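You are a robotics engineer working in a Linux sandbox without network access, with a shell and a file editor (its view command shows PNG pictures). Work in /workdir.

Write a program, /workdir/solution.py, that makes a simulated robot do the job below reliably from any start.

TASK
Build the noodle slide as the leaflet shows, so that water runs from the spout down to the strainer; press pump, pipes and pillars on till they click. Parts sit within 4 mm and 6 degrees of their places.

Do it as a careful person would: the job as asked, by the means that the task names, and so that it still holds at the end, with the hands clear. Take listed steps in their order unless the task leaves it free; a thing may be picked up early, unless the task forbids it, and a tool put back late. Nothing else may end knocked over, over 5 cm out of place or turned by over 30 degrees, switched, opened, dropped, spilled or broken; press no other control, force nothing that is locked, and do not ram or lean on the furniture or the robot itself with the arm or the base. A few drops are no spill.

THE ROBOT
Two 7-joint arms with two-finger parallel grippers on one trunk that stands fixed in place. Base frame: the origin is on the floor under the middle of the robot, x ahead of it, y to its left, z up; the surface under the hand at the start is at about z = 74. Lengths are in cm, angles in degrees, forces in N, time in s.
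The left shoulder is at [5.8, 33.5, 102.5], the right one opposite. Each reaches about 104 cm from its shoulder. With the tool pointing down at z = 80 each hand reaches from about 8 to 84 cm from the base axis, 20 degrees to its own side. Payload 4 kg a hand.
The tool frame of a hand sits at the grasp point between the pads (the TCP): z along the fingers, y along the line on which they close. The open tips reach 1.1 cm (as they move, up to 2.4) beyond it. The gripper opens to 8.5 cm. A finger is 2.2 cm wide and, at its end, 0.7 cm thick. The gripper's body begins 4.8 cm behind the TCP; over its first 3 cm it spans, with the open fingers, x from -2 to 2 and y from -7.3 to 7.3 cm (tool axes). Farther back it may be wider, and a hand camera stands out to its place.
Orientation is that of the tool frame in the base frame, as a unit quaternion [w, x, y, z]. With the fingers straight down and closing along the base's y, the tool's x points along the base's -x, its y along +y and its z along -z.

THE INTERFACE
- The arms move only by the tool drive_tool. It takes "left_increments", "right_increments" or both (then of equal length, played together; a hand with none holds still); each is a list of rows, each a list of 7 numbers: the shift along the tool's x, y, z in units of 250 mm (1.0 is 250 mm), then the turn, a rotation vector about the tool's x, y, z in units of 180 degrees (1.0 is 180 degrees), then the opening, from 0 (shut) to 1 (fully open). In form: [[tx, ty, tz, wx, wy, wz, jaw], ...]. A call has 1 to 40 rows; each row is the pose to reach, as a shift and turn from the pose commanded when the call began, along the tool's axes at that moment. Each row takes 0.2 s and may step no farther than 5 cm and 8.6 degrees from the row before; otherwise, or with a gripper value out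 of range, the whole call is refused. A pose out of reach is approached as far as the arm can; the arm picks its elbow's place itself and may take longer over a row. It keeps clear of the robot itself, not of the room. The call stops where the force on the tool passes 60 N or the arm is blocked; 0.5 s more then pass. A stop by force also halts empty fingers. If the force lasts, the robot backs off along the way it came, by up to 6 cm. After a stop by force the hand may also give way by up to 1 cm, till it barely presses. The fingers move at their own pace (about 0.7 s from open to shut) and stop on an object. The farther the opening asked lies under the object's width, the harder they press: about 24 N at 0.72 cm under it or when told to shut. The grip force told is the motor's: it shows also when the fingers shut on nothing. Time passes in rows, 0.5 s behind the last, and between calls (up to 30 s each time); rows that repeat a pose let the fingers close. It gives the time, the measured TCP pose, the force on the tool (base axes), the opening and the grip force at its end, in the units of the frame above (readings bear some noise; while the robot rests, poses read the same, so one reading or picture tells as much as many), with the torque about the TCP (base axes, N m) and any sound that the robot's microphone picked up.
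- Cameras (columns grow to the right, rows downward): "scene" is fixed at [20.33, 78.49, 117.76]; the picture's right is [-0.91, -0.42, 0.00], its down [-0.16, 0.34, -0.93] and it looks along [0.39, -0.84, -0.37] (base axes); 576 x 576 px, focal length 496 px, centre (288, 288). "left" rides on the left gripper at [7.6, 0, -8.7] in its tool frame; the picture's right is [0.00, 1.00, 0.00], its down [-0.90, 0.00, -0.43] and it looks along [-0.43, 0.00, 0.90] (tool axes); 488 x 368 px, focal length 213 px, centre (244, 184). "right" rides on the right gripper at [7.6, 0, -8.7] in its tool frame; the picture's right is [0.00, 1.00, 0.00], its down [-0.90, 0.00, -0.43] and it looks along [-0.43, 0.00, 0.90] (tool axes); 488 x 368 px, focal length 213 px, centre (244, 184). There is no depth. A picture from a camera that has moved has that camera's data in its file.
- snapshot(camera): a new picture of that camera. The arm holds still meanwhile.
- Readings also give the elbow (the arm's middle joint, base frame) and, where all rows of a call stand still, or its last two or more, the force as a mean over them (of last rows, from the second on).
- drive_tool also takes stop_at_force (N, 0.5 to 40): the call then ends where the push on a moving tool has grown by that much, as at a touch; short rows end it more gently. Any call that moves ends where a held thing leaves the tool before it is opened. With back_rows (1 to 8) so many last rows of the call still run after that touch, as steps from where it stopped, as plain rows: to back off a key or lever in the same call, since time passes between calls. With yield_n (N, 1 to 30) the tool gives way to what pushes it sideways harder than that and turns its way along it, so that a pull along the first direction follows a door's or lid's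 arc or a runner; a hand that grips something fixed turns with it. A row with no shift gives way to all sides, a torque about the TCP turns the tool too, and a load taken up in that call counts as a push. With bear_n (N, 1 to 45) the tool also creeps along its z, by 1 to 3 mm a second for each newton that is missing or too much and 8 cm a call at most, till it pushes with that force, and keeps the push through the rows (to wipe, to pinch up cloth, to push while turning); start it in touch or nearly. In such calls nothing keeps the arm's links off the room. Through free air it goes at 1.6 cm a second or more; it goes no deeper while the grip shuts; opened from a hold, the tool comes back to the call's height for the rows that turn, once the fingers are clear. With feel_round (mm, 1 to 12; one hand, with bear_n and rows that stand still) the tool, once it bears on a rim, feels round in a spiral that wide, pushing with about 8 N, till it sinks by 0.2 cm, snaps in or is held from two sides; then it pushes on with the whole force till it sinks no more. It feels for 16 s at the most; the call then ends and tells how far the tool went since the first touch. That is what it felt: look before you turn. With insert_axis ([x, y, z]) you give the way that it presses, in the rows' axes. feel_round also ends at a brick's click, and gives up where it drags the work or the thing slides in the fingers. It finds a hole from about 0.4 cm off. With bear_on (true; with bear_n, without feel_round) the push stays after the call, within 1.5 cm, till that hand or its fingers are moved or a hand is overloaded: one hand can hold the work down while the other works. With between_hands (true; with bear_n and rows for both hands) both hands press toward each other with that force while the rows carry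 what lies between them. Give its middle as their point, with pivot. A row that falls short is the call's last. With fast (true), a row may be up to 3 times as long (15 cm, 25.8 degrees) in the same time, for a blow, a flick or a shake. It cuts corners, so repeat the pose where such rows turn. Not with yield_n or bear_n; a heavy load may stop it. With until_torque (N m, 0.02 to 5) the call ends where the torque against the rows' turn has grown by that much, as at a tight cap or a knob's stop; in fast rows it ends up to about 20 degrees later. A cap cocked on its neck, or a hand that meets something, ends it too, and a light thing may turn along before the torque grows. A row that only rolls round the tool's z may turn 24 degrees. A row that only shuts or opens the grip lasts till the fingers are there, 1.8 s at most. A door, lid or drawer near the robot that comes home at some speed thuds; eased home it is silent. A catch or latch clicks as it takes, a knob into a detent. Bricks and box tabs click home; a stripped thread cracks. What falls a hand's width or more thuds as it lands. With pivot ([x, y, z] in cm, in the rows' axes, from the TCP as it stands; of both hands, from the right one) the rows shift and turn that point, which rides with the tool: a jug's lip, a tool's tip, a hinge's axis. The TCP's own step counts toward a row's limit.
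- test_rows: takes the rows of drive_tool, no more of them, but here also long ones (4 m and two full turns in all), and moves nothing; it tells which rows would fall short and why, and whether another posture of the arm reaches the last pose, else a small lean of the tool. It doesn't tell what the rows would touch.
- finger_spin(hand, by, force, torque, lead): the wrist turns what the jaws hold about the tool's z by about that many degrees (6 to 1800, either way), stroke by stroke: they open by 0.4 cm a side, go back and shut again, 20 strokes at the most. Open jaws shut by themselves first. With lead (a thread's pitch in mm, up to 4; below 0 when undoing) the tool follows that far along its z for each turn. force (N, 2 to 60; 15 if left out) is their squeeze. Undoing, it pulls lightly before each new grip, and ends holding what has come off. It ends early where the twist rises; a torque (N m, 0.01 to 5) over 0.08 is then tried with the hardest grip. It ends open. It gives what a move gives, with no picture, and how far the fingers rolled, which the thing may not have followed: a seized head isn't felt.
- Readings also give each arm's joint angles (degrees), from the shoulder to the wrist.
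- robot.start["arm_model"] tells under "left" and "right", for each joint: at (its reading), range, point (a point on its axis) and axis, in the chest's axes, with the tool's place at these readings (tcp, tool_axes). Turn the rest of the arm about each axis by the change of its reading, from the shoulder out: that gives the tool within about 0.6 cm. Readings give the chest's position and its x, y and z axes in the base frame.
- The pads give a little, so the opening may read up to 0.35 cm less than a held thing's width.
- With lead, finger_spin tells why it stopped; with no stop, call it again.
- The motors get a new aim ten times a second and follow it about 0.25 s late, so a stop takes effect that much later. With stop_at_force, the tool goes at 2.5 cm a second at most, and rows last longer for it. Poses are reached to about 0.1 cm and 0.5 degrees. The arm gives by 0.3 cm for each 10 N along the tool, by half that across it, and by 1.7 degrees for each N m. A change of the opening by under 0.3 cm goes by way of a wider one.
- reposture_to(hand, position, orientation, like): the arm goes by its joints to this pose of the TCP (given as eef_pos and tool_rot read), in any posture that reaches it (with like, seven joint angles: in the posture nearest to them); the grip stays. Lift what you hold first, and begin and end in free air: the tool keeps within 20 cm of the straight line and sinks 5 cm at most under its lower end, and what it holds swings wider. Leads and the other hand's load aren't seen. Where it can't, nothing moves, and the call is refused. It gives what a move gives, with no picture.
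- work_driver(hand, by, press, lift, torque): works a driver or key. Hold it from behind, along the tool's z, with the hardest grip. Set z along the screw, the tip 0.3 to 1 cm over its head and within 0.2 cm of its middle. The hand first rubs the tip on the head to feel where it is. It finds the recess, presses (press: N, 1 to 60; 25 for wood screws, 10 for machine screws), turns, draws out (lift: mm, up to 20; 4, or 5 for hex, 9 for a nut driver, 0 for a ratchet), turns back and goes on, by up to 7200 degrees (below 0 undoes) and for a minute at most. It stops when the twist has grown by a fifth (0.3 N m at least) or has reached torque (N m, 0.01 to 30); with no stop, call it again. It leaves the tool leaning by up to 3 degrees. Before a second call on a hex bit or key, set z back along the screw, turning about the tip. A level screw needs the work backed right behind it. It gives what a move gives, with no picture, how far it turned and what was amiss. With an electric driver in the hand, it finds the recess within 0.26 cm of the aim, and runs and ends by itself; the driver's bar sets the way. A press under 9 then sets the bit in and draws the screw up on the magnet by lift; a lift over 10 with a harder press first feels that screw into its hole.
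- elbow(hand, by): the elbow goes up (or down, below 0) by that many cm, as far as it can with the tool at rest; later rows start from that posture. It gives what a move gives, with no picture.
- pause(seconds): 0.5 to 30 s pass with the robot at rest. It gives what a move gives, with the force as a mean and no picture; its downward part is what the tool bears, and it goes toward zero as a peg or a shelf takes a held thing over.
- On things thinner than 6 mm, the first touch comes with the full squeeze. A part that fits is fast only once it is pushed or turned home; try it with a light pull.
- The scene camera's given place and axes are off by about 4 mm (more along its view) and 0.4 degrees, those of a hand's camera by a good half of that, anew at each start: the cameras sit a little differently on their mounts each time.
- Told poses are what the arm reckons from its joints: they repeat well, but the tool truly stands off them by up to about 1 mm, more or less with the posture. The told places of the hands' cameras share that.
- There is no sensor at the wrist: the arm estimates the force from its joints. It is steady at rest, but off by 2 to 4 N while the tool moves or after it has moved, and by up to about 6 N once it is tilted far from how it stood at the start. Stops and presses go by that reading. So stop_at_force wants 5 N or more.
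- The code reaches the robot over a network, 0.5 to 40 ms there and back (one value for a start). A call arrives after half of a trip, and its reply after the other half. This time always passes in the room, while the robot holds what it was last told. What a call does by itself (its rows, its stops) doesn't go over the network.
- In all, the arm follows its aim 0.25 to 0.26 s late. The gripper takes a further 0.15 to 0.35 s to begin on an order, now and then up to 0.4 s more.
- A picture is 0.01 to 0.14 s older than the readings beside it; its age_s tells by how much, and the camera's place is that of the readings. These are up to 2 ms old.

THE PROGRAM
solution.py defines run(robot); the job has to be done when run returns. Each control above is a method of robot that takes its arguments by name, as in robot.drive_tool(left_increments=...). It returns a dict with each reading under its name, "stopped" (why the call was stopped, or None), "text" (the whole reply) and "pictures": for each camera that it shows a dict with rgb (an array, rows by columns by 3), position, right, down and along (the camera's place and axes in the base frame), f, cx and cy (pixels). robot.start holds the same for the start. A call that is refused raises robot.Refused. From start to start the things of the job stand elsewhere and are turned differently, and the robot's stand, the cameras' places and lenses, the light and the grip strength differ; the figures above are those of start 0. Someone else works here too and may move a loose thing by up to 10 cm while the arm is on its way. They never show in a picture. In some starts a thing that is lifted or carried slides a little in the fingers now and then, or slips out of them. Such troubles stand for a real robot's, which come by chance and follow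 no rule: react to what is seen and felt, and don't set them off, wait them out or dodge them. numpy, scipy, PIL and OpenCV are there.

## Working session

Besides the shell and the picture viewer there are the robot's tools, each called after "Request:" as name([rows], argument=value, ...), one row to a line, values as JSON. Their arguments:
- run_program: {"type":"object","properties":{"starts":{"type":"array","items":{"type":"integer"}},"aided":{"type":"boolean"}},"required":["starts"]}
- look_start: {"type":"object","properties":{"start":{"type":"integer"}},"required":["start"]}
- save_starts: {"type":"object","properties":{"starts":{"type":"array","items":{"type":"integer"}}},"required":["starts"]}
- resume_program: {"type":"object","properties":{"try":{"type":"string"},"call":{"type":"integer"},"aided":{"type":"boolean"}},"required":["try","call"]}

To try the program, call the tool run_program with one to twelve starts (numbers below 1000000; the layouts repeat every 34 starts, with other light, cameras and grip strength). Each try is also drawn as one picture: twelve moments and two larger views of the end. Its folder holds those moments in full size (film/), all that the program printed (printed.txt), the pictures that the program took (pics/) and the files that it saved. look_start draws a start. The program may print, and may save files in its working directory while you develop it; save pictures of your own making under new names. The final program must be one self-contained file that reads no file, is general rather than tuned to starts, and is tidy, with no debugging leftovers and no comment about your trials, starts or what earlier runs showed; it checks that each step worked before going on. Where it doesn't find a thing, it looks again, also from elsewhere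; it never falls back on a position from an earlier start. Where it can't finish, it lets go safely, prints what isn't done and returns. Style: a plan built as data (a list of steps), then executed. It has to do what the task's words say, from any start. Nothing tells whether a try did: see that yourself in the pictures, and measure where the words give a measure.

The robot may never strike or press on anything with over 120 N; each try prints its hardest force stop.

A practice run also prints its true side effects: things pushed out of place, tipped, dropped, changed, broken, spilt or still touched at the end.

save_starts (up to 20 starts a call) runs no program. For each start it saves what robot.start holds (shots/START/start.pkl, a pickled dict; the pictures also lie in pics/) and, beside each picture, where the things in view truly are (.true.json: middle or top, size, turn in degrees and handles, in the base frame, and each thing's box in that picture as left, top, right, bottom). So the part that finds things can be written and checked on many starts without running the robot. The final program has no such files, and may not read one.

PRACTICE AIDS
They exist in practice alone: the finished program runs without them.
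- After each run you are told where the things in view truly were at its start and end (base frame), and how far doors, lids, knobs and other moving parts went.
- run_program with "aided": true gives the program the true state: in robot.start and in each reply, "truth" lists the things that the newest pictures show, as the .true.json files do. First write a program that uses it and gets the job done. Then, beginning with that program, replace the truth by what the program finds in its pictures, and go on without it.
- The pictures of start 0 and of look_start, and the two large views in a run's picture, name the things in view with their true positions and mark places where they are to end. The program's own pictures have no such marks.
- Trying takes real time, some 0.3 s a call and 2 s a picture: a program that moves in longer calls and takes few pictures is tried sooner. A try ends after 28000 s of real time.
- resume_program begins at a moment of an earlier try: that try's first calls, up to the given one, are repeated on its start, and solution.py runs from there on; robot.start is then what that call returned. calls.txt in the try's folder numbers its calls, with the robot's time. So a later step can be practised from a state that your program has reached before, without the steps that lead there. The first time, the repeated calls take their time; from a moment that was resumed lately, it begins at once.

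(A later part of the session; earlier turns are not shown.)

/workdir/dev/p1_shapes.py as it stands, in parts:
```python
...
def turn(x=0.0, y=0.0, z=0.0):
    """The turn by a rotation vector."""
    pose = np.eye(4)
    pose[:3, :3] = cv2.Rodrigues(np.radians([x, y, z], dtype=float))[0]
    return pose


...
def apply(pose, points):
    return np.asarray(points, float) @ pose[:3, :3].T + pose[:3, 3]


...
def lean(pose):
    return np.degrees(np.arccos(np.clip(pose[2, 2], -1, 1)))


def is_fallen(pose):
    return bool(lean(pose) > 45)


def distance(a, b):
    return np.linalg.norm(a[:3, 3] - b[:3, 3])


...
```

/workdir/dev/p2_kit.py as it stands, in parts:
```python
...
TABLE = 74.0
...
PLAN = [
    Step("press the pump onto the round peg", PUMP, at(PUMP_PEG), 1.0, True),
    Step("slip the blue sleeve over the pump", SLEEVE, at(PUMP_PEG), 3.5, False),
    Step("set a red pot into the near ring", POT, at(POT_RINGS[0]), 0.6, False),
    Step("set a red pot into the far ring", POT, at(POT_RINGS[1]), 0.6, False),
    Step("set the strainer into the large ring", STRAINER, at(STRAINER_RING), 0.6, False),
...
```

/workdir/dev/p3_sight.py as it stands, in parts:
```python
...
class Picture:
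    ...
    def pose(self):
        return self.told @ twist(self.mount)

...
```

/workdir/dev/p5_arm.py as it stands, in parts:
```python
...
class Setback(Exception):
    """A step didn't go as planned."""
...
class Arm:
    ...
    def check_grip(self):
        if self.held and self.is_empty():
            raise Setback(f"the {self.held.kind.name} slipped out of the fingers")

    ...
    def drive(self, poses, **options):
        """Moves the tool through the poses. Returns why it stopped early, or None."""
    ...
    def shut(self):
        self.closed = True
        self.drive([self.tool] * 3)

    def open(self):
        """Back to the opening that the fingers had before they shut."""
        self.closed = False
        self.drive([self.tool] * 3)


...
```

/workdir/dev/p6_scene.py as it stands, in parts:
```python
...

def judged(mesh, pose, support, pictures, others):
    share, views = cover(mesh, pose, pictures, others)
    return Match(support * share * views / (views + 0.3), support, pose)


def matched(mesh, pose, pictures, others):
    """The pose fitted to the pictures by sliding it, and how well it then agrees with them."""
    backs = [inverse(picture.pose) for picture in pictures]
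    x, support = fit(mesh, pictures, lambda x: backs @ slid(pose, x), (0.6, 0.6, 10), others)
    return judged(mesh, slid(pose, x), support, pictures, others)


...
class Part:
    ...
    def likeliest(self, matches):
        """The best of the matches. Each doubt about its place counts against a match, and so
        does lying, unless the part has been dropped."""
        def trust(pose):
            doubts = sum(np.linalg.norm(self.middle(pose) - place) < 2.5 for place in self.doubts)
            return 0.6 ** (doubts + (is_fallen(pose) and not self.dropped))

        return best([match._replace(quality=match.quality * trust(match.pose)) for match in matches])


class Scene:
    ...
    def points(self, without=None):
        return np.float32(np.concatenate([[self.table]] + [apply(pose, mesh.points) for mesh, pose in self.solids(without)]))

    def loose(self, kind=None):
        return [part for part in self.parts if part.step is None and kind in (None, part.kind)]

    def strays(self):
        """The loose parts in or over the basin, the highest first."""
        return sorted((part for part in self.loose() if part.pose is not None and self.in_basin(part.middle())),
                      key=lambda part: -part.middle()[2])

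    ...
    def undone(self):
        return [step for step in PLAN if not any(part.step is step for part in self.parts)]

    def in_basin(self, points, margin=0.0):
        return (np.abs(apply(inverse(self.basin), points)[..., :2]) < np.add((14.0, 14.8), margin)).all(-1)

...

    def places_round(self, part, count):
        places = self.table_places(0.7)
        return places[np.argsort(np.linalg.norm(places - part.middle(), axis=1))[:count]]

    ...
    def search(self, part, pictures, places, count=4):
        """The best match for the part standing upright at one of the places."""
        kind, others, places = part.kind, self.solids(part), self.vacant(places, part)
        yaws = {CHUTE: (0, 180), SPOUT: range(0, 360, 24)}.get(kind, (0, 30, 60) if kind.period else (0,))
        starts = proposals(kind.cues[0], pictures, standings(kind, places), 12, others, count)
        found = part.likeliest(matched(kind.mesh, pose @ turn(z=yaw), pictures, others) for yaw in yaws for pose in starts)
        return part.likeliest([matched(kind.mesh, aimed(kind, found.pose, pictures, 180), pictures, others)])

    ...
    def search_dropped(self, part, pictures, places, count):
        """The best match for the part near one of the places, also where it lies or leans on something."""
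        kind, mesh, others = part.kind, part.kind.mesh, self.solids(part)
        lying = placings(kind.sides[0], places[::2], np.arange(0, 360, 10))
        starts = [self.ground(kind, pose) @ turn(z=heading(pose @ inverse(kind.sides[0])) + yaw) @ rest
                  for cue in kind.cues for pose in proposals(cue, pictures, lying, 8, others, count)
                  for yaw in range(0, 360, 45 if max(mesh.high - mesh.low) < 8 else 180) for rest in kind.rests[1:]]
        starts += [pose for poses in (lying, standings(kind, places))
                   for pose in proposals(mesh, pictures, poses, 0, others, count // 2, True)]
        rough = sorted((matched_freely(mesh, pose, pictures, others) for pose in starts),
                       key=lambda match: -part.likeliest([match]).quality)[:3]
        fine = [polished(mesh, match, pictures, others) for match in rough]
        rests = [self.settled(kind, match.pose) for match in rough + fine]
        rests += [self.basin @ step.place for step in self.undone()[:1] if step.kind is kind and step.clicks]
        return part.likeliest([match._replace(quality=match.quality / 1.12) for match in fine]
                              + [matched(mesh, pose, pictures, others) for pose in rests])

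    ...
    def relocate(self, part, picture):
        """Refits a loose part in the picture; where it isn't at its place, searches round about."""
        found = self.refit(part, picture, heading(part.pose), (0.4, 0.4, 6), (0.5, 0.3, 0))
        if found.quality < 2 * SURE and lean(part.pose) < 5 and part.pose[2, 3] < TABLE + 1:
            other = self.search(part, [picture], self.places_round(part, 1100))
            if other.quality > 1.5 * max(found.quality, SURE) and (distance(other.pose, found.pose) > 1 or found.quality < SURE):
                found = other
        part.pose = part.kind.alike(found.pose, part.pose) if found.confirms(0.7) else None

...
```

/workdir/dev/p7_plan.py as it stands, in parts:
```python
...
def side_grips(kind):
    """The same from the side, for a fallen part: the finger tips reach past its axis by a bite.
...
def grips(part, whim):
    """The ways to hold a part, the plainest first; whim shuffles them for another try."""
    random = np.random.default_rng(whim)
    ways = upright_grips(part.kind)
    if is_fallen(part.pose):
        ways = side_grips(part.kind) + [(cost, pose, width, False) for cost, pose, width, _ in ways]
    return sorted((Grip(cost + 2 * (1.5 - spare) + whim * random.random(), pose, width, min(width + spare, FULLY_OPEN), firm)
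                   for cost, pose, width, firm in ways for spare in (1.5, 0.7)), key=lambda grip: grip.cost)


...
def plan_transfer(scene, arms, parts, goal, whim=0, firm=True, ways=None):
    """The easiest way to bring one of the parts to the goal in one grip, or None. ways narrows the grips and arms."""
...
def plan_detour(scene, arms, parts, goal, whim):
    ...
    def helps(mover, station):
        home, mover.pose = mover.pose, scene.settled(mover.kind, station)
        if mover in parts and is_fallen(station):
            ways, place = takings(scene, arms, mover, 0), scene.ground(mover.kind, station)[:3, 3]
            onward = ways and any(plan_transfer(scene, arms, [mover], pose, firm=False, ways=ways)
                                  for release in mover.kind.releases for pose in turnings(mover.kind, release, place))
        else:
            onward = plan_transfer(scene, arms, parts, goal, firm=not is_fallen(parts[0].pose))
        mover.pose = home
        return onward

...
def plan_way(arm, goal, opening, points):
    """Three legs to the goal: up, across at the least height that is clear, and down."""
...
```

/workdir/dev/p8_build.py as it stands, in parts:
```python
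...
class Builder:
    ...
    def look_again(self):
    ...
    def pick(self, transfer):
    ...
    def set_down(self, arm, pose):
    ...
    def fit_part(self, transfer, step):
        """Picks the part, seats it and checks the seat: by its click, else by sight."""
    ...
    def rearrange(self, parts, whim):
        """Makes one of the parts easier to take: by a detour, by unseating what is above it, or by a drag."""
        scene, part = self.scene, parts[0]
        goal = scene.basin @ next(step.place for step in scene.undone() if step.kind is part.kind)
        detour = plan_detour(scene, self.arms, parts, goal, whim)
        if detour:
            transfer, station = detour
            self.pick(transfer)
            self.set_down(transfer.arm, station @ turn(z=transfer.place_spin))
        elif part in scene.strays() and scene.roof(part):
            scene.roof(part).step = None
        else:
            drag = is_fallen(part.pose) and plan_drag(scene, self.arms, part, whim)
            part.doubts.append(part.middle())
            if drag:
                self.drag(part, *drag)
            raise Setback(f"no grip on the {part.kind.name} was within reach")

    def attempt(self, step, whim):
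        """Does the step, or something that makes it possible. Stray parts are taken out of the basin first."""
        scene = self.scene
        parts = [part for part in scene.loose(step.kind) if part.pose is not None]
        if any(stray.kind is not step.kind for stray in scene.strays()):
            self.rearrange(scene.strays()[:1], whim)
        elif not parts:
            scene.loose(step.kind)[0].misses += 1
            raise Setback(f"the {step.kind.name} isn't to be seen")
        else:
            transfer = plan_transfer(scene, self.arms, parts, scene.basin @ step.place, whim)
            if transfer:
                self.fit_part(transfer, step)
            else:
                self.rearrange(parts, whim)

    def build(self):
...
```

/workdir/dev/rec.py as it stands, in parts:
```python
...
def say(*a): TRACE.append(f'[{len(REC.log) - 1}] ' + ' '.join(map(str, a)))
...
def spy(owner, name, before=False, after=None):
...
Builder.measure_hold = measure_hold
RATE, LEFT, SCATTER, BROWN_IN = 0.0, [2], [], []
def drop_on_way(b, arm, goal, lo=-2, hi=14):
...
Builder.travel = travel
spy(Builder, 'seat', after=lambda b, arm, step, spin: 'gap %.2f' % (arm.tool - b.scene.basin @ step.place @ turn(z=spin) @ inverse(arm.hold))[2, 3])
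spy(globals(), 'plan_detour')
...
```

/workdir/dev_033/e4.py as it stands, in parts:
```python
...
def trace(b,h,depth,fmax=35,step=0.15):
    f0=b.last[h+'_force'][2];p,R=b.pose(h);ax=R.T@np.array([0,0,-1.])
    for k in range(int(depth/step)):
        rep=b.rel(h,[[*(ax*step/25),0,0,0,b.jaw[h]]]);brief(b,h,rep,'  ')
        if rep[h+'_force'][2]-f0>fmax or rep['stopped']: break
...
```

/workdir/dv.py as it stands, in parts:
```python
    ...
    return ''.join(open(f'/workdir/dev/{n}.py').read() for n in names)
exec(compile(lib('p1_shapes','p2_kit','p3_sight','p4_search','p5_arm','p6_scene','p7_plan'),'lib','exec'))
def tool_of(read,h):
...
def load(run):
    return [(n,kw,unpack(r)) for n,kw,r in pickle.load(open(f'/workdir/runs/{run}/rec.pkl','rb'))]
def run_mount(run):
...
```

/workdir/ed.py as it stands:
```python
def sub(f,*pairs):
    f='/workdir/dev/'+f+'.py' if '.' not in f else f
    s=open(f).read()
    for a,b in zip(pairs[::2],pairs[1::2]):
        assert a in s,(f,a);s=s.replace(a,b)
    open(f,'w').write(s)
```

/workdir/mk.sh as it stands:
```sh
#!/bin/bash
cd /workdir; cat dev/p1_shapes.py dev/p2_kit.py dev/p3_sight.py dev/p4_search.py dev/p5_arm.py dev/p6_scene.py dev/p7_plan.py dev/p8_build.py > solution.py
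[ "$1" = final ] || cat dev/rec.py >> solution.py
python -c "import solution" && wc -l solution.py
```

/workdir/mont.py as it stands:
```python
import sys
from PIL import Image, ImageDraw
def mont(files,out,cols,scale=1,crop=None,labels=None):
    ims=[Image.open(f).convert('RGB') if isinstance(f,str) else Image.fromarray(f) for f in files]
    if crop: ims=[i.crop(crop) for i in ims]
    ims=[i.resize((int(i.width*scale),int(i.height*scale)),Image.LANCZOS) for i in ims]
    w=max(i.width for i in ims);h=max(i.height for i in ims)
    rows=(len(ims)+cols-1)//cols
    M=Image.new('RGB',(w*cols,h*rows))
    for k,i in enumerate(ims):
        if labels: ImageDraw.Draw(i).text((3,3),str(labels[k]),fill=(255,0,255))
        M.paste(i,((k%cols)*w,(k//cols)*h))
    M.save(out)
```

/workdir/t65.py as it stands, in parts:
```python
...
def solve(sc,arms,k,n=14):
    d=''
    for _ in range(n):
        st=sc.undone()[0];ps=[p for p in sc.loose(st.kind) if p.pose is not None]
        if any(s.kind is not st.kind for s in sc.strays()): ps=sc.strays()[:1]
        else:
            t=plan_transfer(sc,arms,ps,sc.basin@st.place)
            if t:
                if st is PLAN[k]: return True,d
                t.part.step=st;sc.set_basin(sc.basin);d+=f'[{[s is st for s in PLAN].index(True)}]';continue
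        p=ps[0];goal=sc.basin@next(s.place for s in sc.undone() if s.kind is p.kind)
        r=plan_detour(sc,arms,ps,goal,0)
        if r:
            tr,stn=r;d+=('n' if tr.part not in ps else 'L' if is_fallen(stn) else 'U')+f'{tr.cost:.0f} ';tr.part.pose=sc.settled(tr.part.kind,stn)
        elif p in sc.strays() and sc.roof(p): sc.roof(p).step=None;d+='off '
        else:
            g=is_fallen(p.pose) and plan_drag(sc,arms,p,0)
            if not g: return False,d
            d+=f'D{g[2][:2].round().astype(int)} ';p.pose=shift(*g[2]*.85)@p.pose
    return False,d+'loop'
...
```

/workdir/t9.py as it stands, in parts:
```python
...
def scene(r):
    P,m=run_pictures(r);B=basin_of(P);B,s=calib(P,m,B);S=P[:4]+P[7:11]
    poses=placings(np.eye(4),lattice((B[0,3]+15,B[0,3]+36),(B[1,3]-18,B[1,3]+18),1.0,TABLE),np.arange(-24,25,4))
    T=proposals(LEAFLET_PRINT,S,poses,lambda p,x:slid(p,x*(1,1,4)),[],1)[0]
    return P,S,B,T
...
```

```bash
cd /workdir && ps aux | grep t65 | head -3; awk -F'[][]' '$2>=640 && $2<=790' runs/037_start115/trace.txt | cut -c1-230
```

```text
agent    12173  0.0  0.0   4320  2628 ?        S    05:59   0:00 grep t65
[640]     track_basin -> True <[51.46  6.94 74.  ] yaw-0.1 lean0.0> 
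[640]     fit_part ->   21s
[640] attempt  set a chute on the white pillar 0
[640] pick  T(0.4 left chute <[70.98 39.88 74.  ] yaw-74.3 lean0.0> tilt0 o5.9 [0.  0.  3.7] 0 0)
[644]     relocate ->  chute<[71.05 39.91 74.  ] yaw-74.3 lean0.0> 
[646]       {'stop_at_force': 9.0} -> [71.03, 39.89, 77.64] F[-1.1, 1.3, -0.6] w5.92  
[650]     pick ->  w4.4 hold <[-0.04 -0.03 -0.14] yaw-0.1 lean0.3> 8s
[654]     check_hold -> ([-0.02  0.01 -0.08 -0.01  0.23 -0.01] 0.46)
[654]     track_basin -> True <[51.41  7.04 74.  ] yaw-0.0 lean0.0> 
[656]       {'stop_at_force': 8.0} -> [53.03, 15.44, 81.79] F[-0.9, 1.9, 0.9] w4.4 stopped in row 11 (left hand): the force on the tool changed by as muc 
[656]     seat -> True gap 0.03 9s
[659]     track_basin -> True <[51.46  6.98 74.  ] yaw-0.1 lean0.0> 
[659]     misfit -> ((0.42 0.56 <[53.1  15.45 78.25] yaw-179.9 lean1.0>) 0.32)  
[659]     fit_part ->   20s
[659] attempt  set a chute on the blue pillar 0
[659] pick  T(3.8 left chute <[48.7  38.48 74.31] yaw-129.0 lean12.8> tilt0 o5.1 [0.  0.  3.7] 0 0)
[663]     relocate ->  chute<[48.58 38.4  74.31] yaw-128.7 lean12.8> 
[665]       {'stop_at_force': 9.0} -> [49.18, 39.02, 77.92] F[-0.8, 1.6, 1.0] w5.08  
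[669]     pick ->  w4.4 hold <[-1.5  -0.04  0.28] yaw0.4 lean0.2> 7s
[673]     check_hold -> ([-0.01  0.01 -0.04  0.01 -0.29 -0.06] 0.41)
[673]     track_basin -> True <[51.45  6.99 74.  ] yaw0.2 lean0.0> 
[675]       {'stop_at_force': 8.0} -> [60.02, 6.93, 86.99] F[-2.3, 1.2, 0.6] w4.4 stopped in row 5 (left hand): the force on the tool changed by as much 
[676]       {'bear_n': 12.0} -> [60.1, 6.94, 86.96] F[-3.9, 2.4, 12.0] w4.4  
[677]       {'bear_n': 8.0, 'feel_round': 5} -> [60.15, 7.43, 86.74] F[-3.9, 3.2, 8.2] w4.4  
[677]     seat -> False gap 1.36 35s
[681]     check_hold -> ([-0.03  0.   -0.06  0.    5.19  0.06] 0.38)
[681]     track_basin -> True <[51.44  7.01 74.  ] yaw0.2 lean0.0> 
[683]       {'stop_at_force': 8.0} -> [59.89, 6.92, 86.87] F[-1.2, 0.5, 0.3] w4.4 stopped in row 5 (left hand): the force on the tool changed by as much 
[684]       {'bear_n': 12.0} -> [59.95, 6.86, 86.84] F[-3.0, 2.6, 9.7] w4.4  
[685]       {'bear_n': 8.0, 'feel_round': 5} -> [59.98, 6.27, 86.81] F[-1.2, 2.2, 6.8] w4.4  
[685]     seat -> False gap 1.49 31s
[689]     check_hold -> ([-0.06  0.08 -0.24 -0.04  1.   -0.22] 0.40)
[689]     track_basin -> True <[51.45  6.98 74.  ] yaw0.2 lean0.0> 
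[691]       {'stop_at_force': 8.0} -> [60.13, 6.9, 86.82] F[0.1, -0.1, 0.2] w4.4 stopped in row 5 (left hand): the force on the tool changed by as much 
[692]       {'bear_n': 12.0} -> [60.18, 6.87, 86.8] F[-1.4, 1.5, 11.1] w4.4  
[693]       {'bear_n': 8.0, 'feel_round': 5} -> [60.09, 7.39, 86.68] F[-4.9, 2.1, 8.9] w4.4  
[693]     seat -> False gap 1.60 26s
[693]    !! fit_part the chute doesn't go on
[693]    !! attempt the chute doesn't go on
[697]     check_hold -> ([ 0.13 -0.05  0.1  -0.01  4.63  0.68] 0.53)
[699]       {'stop_at_force': 8.0} -> [49.0, 39.01, 77.81] F[-1.3, 0.1, 1.8] w4.4 stopped in row 10 (left hand): the force on the tool changed by as muc 
[702]     relocate ->  chute<[50.35 40.95 74.31] yaw-128.1 lean12.8> 
[702]     set_down ->   11s
[702] look_again 
[720]     track_basin -> True <[51.46  6.9  74.  ] yaw-0.1 lean0.0> 
[720]     misfit -> ((0.38 0.44 <[53.09 15.24 77.99] yaw-179.8 lean1.1>) 0.29)  
[720]     misfit -> ((0.46 0.53 <[49.34  4.32 74.68] yaw-0.1 lean0.7>) 0.16)  
[720]     misfit -> ((0.47 0.54 <[54.95  6.49 74.64] yaw-0.1 lean0.4>) 0.14)  
[720]     misfit -> ((0.46 0.59 <[42.38 16.39 74.6 ] yaw-0.1 lean0.5>) 0.11)  
[720]     find_parts ->  chute:[50.2 40.4] chute:[56.4 34.2] chute:[40.9 37.4] brown pipe:[ 57.1 -38.9] spout:[39.1 45.7] 30s
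[720]     find_toppled ->  chute:[54.3 35.3 75.8]81 spout:[40.3 43.2 75.5]99 26s
[720] attempt  set a chute on the blue pillar 0
[720] pick  T(2.0 left chute <[48.62 38.92 74.  ] yaw49.5 lean0.0> tilt0 o5.9 [0.  0.  3.7] 0 0)
[724]     relocate ->  chute<[49.05 39.13 74.  ] yaw52.5 lean0.0> 
[726]       {'stop_at_force': 9.0} -> [49.02, 39.13, 77.63] F[-0.4, 0.8, -0.6] w5.92  
[730]     pick ->  w4.4 hold <[ 0.04 -0.12 -0.08] yaw0.8 lean0.2> 19s
[734]     check_hold -> ([-0.01  0.   -0.03  0.    0.08 -0.06] 0.39)
[734]     track_basin -> True <[51.46  6.96 74.  ] yaw-0.1 lean0.0> 
[736]       {'stop_at_force': 8.0} -> [59.9, 5.33, 86.99] F[-0.1, 1.0, 0.2] w4.4 stopped in row 6 (left hand): the force on the tool changed by as much 
[737]       {'bear_n': 12.0} -> [59.93, 5.29, 86.94] F[-1.5, 1.9, 11.4] w4.4  
[738]       {'bear_n': 8.0, 'feel_round': 5} -> [59.9, 5.69, 85.6] F[-0.5, 0.8, 1.5] w4.4 stopped in row 8 (left hand): it sank and bears again, or is held from 
[738]     seat -> True gap -0.14 24s
[741]     track_basin -> True <[51.5   6.96 74.  ] yaw-0.3 lean0.0> 
[741]     misfit -> ((0.33 0.53 <[59.94  5.49 82.35] yaw89.9 lean8.1>) 1.80)  
[741]    !! fit_part the chute doesn't sit right
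[741]    !! attempt the chute doesn't sit right
[741] look_again 
[752]     unwind ->  [-28.    6.1   4.5  93.9  -0.4  79.8   7.8] 
[760]     track_basin -> True <[51.47  6.92 74.  ] yaw-0.3 lean0.0> 
[760]     misfit -> ((0.37 0.44 <[53.07 15.33 78.01] yaw-180.0 lean0.3>) 0.23)  
[760]     misfit -> ((0.45 0.52 <[49.33  4.38 74.58] yaw-0.3 lean0.4>) 0.10)  
[760]     misfit -> ((0.33 0.50 <[54.97  6.49 74.65] yaw-0.3 lean0.2>) 0.12)  
[760]     misfit -> ((0.38 0.52 <[42.38 16.43 74.61] yaw-0.3 lean0.3>) 0.13)  
[760]     find_parts ->  chute:[59.9  5.8] chute:[56.4 34.2] chute:[40.9 37.4] brown pipe:[ 57.1 -38.9] spout:[51.8 31.5] 35s
[760]     find_toppled ->  chute:[59.9  5.5 84.7]8 chute:[54.4 35.4 75.8]81 spout:[49.3 31.1 75.2]95 34s
[760] attempt  set a chute on the blue pillar 1
[760] pick  T(0.3 left chute <[59.91  5.91 82.35] yaw90.0 lean8.1> tilt0 o5.9 [0.  0.  3.7] 0 0)
[764]     relocate ->  chute<[59.94  5.96 82.35] yaw90.0 lean8.1> 
[766]       {'stop_at_force': 9.0} -> [59.99, 5.4, 86.04] F[-0.6, -0.1, 0.1] w5.92  
[770]     pick ->  w4.4 hold <[-3.15  0.11  0.43] yaw-0.1 lean0.3> 21s
[774]     check_hold -> ([ 0.    0.01 -0.04 -0.01 -0.28 -0.06] 0.42)
[774]     track_basin -> True <[51.45  6.99 74.  ] yaw0.1 lean0.0> 
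[776]       {'stop_at_force': 8.0} -> [60.06, 8.51, 87.01] F[-1.4, 0.9, -0.4] w4.4 stopped in row 4 (left hand): the force on the tool changed by as much 
[777]       {'bear_n': 12.0} -> [60.21, 8.75, 86.63] F[-3.8, 5.2, 10.1] w4.4  
[778]       {'bear_n': 8.0, 'feel_round': 5} -> [59.34, 9.1, 85.95] F[-0.7, -0.7, 1.2] w4.4 stopped in row 8 (left hand): it sank and bears again, or is held from 
[778]     seat -> False gap 0.72 26s
[782]     check_hold -> ([ 0.03  0.01 -0.59  0.   11.67  0.27] 0.29)
[782]     track_basin -> True <[51.46  6.98 74.  ] yaw0.3 lean0.0> 
[784]       {'stop_at_force': 8.0} -> [60.1, 8.73, 86.53] F[1.1, 0.9, 1.1] w4.4 stopped in row 4 (left hand): the force on the tool changed by as much 
[785]       {'bear_n': 12.0} -> [60.19, 8.87, 86.3] F[-2.9, 4.3, 10.6] w4.4  
[786]       {'bear_n': 8.0, 'feel_round': 5} -> [59.48, 9.39, 85.47] F[-0.4, 2.2, 7.0] w4.4  
[786]     seat -> False gap 0.81 30s
[790]     check_hold -> ([-0.    0.   -0.   -0.    1.55 -0.03] 0.12)
[790]     track_basin -> True <[51.44  6.96 74.  ] yaw0.1 lean0.0> 
```

```bash
cd /workdir && python - <<'E'
from dv import *
run='037_start115'
L=pickle.load(open(f'runs/{run}/rec.pkl','rb'));last=None
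for c,(n,kw,r) in enumerate(L[:745]):
    for t in r.get('truth') or []:
        if 'chute' in t['name'] and np.linalg.norm(np.subtract(t['centre'][:2],(49,38.5)))<3.5 and t['centre'][2]<78:
            v=(t['centre'],t['yaw'],t['tilt'])
            if v!=last: print(c,v)
            last=v
E
grep -E "find_toppled" runs/037_start115/trace.txt | cut -c1-200 | head -14; grep -E "find_parts" runs/037_start115/trace.txt | cut -c1-130 | head -12
```

```text
0 ([49.5, 38.9, 76.4], 96.0, 0)
114 ([49.1, 38.9, 76.8], -129.0, 13)
668 ([49.0, 39.0, 76.8], -128.0, 13)
700 ([48.9, 39.0, 76.8], -128.0, 13)
[156]     find_toppled ->  chute:[54.3 35.3 75.9]78 red pot:[ 63.5 -23.8  76.3]174 blue sleeve:[73.2 58.6 76.2]90 spout:[ 52.9 -31.2  75.5]155 168s
[343]     find_toppled ->  chute:[54.3 35.4 75.9]78 red pot:[ 33.8 -18.8  76. ]180 spout:[ 52.6 -32.4  75.2]173 73s
[363]     find_toppled ->  chute:[54.3 35.3 75.9]78 red pot:[ 33.8 -18.7  76. ]180 spout:[ 52.8 -31.1  75.4]155 64s
[384]     find_toppled ->  chute:[54.3 35.3 75.8]81 red pot:[ 33.8 -18.7  76. ]180 spout:[ 52.9 -31.2  75.4]155 90s
[403]     find_toppled ->  chute:[49.1 38.9 76.6]13 chute:[54.3 35.4 75.8]81 red pot:[ 33.8 -18.7  76. ]180 spout:[ 52.9 -31.4  75.4]155 84s
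[423]     find_toppled ->  chute:[49.1 38.9 76.6]13 chute:[54.3 35.4 75.8]81 red pot:[ 33.8 -18.8  76. ]180 spout:[ 52.9 -31.2  75.4]155 47s
[444]     find_toppled ->  chute:[49.1 38.9 76.6]13 chute:[54.3 35.3 75.8]81 red pot:[ 33.7 -18.8  76. ]180 spout:[ 53.  -31.2  75.4]155 41s
[463]     find_toppled ->  chute:[49.1 38.9 76.6]13 chute:[54.3 35.4 75.8]81 red pot:[ 33.8 -18.7  76. ]180 spout:[ 55.7 -34.4  76.6]168 62s
[720]     find_toppled ->  chute:[54.3 35.3 75.8]81 spout:[40.3 43.2 75.5]99 26s
[760]     find_toppled ->  chute:[59.9  5.5 84.7]8 chute:[54.4 35.4 75.8]81 spout:[49.3 31.1 75.2]95 34s
[20]     find_parts ->  chute:[70.9 40.1] chute:[59.1 34.2] chute:[49.4 39. ] chute:[40.9 37.6] red pot:[ 32.1 -15. ] red pot:[ 66
[156]     find_parts ->  chute:[71.  39.9] chute:[48.8 38.8] chute:[56.3 34.2] chute:[41.  37.4] red pot:[ 32.1 -15.2] red pot:[ 6
[343]     find_parts ->  chute:[71.  39.9] chute:[48.9 38.9] chute:[56.3 34.2] chute:[41.  37.4] red pot:[ 34.  -18.8] red pillar:
[363]     find_parts ->  chute:[71.  39.8] chute:[48.9 38.9] chute:[56.3 34.2] chute:[40.9 37.4] red pot:[ 33.8 -18.7] red pillar:
[384]     find_parts ->  chute:[71.  39.9] chute:[48.9 38.8] chute:[56.3 34.2] chute:[41.  37.4] red pot:[ 33.8 -18.7] red pillar:
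[403]     find_parts ->  chute:[71.  39.9] chute:[48.8 38.8] chute:[56.4 34.2] chute:[41.  37.4] red pot:[ 33.8 -18.7] red pillar:
[423]     find_parts ->  chute:[71.  39.9] chute:[48.7 38.5] chute:[56.4 34.2] chute:[41.  37.4] red pot:[ 33.8 -18.8] red pillar:
[444]     find_parts ->  chute:[71.  39.8] chute:[48.7 38.4] chute:[56.4 34.2] chute:[41.  37.4] red pot:[ 33.7 -18.8] red pillar:
[463]     find_parts ->  chute:[71.  39.9] chute:[48.7 38.5] chute:[56.4 34.2] chute:[40.9 37.4] red pot:[ 33.8 -18.7] red pillar:
[720]     find_parts ->  chute:[50.2 40.4] chute:[56.4 34.2] chute:[40.9 37.4] brown pipe:[ 57.1 -38.9] spout:[39.1 45.7] 30s
[760]     find_parts ->  chute:[59.9  5.8] chute:[56.4 34.2] chute:[40.9 37.4] brown pipe:[ 57.1 -38.9] spout:[51.8 31.5] 35s
```

```bash
cd /workdir && cat > t72.py <<'E'
import re,glob,numpy as np,sys
n=0
for d in sorted(glob.glob('runs/0*')):
    try: tr=open(d+'/trace.txt').read().split('\n')
    except: continue
    if len(tr)<20: continue
    n+=1;basin=None;pick=None;test=-99
    for l in tr:
        m=re.search(r'track_basin -> \w+ <\[([^\]]*)\]|calibrate ->  <\[([^\]]*)\]',l)
        if m: basin=np.array((m[1] or m[2]).split(),float)
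        m=re.search(r'\] pick  T\([\d.]+ \w+ ([a-z ]+) <\[([^\]]*)\]',l)
        if m: pick=m[1],np.array(m[2].split(),float)
        if 'left the tool' in l and basin is not None and pick:
            k=tr.index(l)
            if any('TEST DROP' in x for x in tr[k:k+3]): continue
            p=np.array(re.search(r'-> \[([^\]]*)\]',l)[1].split(','),float)
            end=[x for x in tr[k:] if 'find_toppled' in x][:1]
            print(d[5:],pick[0],'h%.0f'%(p[2]-74),'from pick %.0f'%np.linalg.norm((p-pick[1])[:2]),'rel basin',(p-basin)[:2].round().astype(int),re.findall(pick[0]+r':\[[^\]]*\](\d+)',end[0]) if end else '')
print(n,'runs')
E
python t72.py; cat o1.txt
```

```text
016_start3 red pillar h25 from pick 0 rel basin [ 17 -26] 
0 0B:U9 |1B:U4 (21s)|3i:L11 U3 |4i:L13 U2 |5:L8 U12 |7B:L6 U5 |9:L8 U4 |13:L5 U7 |14:FAIL[17.  2.]-106|15:U6  124Traceback (most recent call last):
  File "/workdir/t72.py", line 16, in <module>
    p=np.array(re.search(r'-> \[([^\]]*)\]',l)[1].split(','),float)
               ~~~~~~~~~~~~~~~~~~~~~~~~~~~~~~~^^^
TypeError: 'NoneType' object is not subscriptable
```

```bash
cd /workdir && sed -i "s/if 'left the tool' in l and basin/if 'left the tool' in l and '-> [' in l and basin/; s/if 'left the tool' in l and basin/if 'left the tool' in l and '-> [' in l and basin/" t72.py && python t72.py
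```

```text
016_start3 red pillar h25 from pick 0 rel basin [ 17 -26] 
016_start3 yellow pillar h21 from pick 0 rel basin [ 10 -35] 
020_start39 pump h19 from pick 0 rel basin [  4 -30] 
020_start39 pump h19 from pick 28 rel basin [ -2 -16] 
021_start38 pump h11 from pick 27 rel basin [-8 -3] 
021_start38 white pillar h19 from pick 0 rel basin [ -8 -35] 
021_start39 red pillar h33 from pick 0 rel basin [19  0] 
021_start69 green pipe h16 from pick 21 rel basin [ -2 -14] 
021_start69 brown pipe h29 from pick 41 rel basin [-2 -6] 
022_start44 white pillar h19 from pick 33 rel basin [ 6 -2] 
022_start44 brown pipe h29 from pick 8 rel basin [ 20 -29] 
022_start50 green pipe h12 from pick 16 rel basin [  2 -24] 
031_start84 green pipe h16 from pick 40 rel basin [-3 -1] []
031_start84 chute h18 from pick 0 rel basin [-10  28] []
031_start85 yellow pillar h29 from pick 0 rel basin [ 22 -34] []
033_start103 red pot h12 from pick 22 rel basin [ -6 -16] []
033_start104 chute h22 from pick 0 rel basin [12 27] []
033_start113 strainer h18 from pick 0 rel basin [ 14 -31] ['75']
034_start114 spout h20 from pick 0 rel basin [-14  25] ['90']
034_start114 spout h29 from pick 22 rel basin [-7  9] []
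037_start117 red pot h24 from pick 0 rel basin [-16 -39] ['82']
96 runs
```

```bash
cd /workdir && pkill -f t65.py; cp -r dev dev_037 && python - <<'E'
from ed import *
sub('p1_shapes','''def is_fallen(pose):
''','''def is_upright(pose):
    return bool(lean(pose) < 6)


def is_fallen(pose):
''')
sub('p6_scene','''def judged(mesh, pose, support, pictures, others):
''','''def judged(mesh, pose, support, pictures, others):
    """The match of a pose whose edges have this support, its colours counted in."""
''',
'''        does lying, unless the part has been dropped."""''','''        does leaning or lying, unless the part has been dropped."""''',
'''(doubts + (is_fallen(pose) and not self.dropped))''','''(doubts + (not is_upright(pose) and not self.dropped))''',
'''    def places_round(self, part, count):''','''    def is_propped(self, part, pose):
        """Whether the part, at this pose, has something to lean on."""
        return cKDTree(self.points(part)).query(apply(pose, part.kind.mesh.points))[0].min() < 0.8

    def places_round(self, part, count):''',
'''        return part.likeliest([match._replace(quality=match.quality / 1.12) for match in fine]
                              + [matched(mesh, pose, pictures, others) for pose in rests])''',
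'''        leaning = [match._replace(quality=match.quality * (0.9 if self.is_propped(part, match.pose) else 0.65)) for match in fine]
        return part.likeliest(leaning + [matched(mesh, pose, pictures, others) for pose in rests])''',
'''lean(part.pose) < 5 and part.pose[2, 3] < TABLE + 1''','''is_upright(part.pose) and part.pose[2, 3] < TABLE + 1''')
sub('p7_plan','''    if is_fallen(part.pose):
        ways = side_grips(part.kind) + [(cost, pose, width, False) for cost, pose, width, _ in ways]
''','''    if not is_upright(part.pose):
        ways = side_grips(part.kind) * is_fallen(part.pose) + [(cost, pose, width, False) for cost, pose, width, _ in ways]
''','firm=not is_fallen(parts[0].pose))','firm=is_upright(parts[0].pose))')
sub('p8_build','''            transfer, station = detour
            self.pick(transfer)
            self.set_down(transfer.arm, station @ turn(z=transfer.place_spin))
''','''            transfer, station = detour
            transfer.part.dropped |= not is_upright(transfer.part.pose)
            self.pick(transfer)
            self.set_down(transfer.arm, station @ turn(z=transfer.place_spin))
            if transfer.part.dropped:
                self.look_again()
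''')
E
sed -n '/^def upright_grips/,/^def span/p' dev/p7_plan.py | head -3; grep -n "dropped" dev/p*.py
```

```text
def upright_grips(kind):
    """(cost, pose, width, firm) of the grips from above, straight or leaning."""
    yaws = {CHUTE: (0, 180), SPOUT: (0, 15, -15, 30, -30, 180, 165, 195, 150, 210)}.get(kind, (0,))
dev/p6_scene.py:83:        self.misses, self.doubts, self.dropped = 0, [], False
dev/p6_scene.py:90:        does leaning or lying, unless the part has been dropped."""
dev/p6_scene.py:93:            return 0.6 ** (doubts + (not is_upright(pose) and not self.dropped))
dev/p6_scene.py:224:    def search_dropped(self, part, pictures, places, count):
dev/p6_scene.py:255:            return [search(part, pictures, places, 12) for search in (self.search, self.search_dropped)]
dev/p6_scene.py:269:                if found.quality < 3 * SURE or part.dropped:
dev/p6_scene.py:271:                                      self.search_dropped(part, pictures, places, 2)]).pose
dev/p8_build.py:92:            part.step, part.pose, part.dropped = None, pose, True
dev/p8_build.py:154:            arm.held.pose, arm.held.dropped = None, True
dev/p8_build.py:211:        """Whether the held part had dropped onto its seat. It may have clicked, so it is pressed and not lifted."""
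dev/p8_build.py:246:                part.pose, part.dropped = found.pose if found.quality > SURE else None, True
dev/p8_build.py:257:            transfer.part.dropped |= not is_upright(transfer.part.pose)
dev/p8_build.py:260:            if transfer.part.dropped:
```

```bash
cd /workdir && python - <<'E'
from ed import *
sub('p8_build','''        scene = self.scene
        parts = [part for part in scene.loose(step.kind) if part.pose is not None]
        if any(stray.kind is not step.kind for stray in scene.strays()):
            self.rearrange(scene.strays()[:1], whim)
        elif not parts:
            scene.loose(step.kind)[0].misses += 1
            raise Setback(f"the {step.kind.name} isn't to be seen")
        else:
            transfer = plan_transfer(scene, self.arms, parts, scene.basin @ step.place, whim)
            if transfer:
                self.fit_part(transfer, step)
            else:
                self.rearrange(parts, whim)
''','''        scene, strays = self.scene, self.scene.strays()
        parts = strays[:1] or [part for part in scene.loose(step.kind) if part.pose is not None]
        if not parts:
            scene.loose(step.kind)[0].misses += 1
            raise Setback(f"the {step.kind.name} isn't to be seen")
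        its_turn = parts[0].kind is step.kind and len(strays) < 2
        transfer = its_turn and plan_transfer(scene, self.arms, parts, scene.basin @ step.place, whim)
        if transfer:
            self.fit_part(transfer, step)
        else:
            self.rearrange(parts, whim)
''')
s=open('dev/rec.py').read()
a=s.index('RATE, LEFT');b=s.index("spy(Builder, 'seat'")
s=s[:a]+'''DROPS = 3
CHOSEN = []
_travel = Builder.travel
def travel(b, arm, goal, opening=None):
    if DROPS and not CHOSEN and b.calibrated:
        rng = np.random.default_rng(int(abs(b.arms[0].mount[0]) * 1e6))
        CHOSEN.extend([None] + [PLAN[k] for k in rng.choice(16, DROPS, replace=False)])
    step = (b.scene.undone() or [0])[0]
    if arm.held and any(step is s for s in CHOSEN) and distance(arm.tool, goal) > 8 and b.scene.in_basin(goal[:3, 3]):
        CHOSEN[:] = [s for s in CHOSEN if s is not step]
        rng = np.random.default_rng(int(abs(arm.tool[0, 3] * 1000 + arm.tool[1, 3] * 77)))
        up, across, down = plan_way(arm, goal, arm.opening, b.scene.points(arm.held)); way = up + across + down
        k = int(rng.integers(1, max(len(up), 2) if rng.random() < .35 else len(way)))
        arm.drive(way[:k]); arm.closed = False; arm.drive((way + [way[-1]] * 3)[k:k + 4]); say('TEST DROP', arm.held.kind.name, way[k][:3, 3] - b.scene.basin[:3, 3]); arm.shut(); arm.check_grip()
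    _travel(b, arm, goal, opening)
Builder.travel = travel
'''+s[b:]
open('dev/rec.py','w').write(s)
s=open('t65.py').read()
s=s.replace("if any(s.kind is not st.kind for s in sc.strays()): ps=sc.strays()[:1]\n        else:","ps=sc.strays()[:1] or ps\n        if ps[0].kind is st.kind and len(sc.strays())<2:")
open('t65.py','w').write(s)
E
./mk.sh
```

```text
1859 solution.py
```

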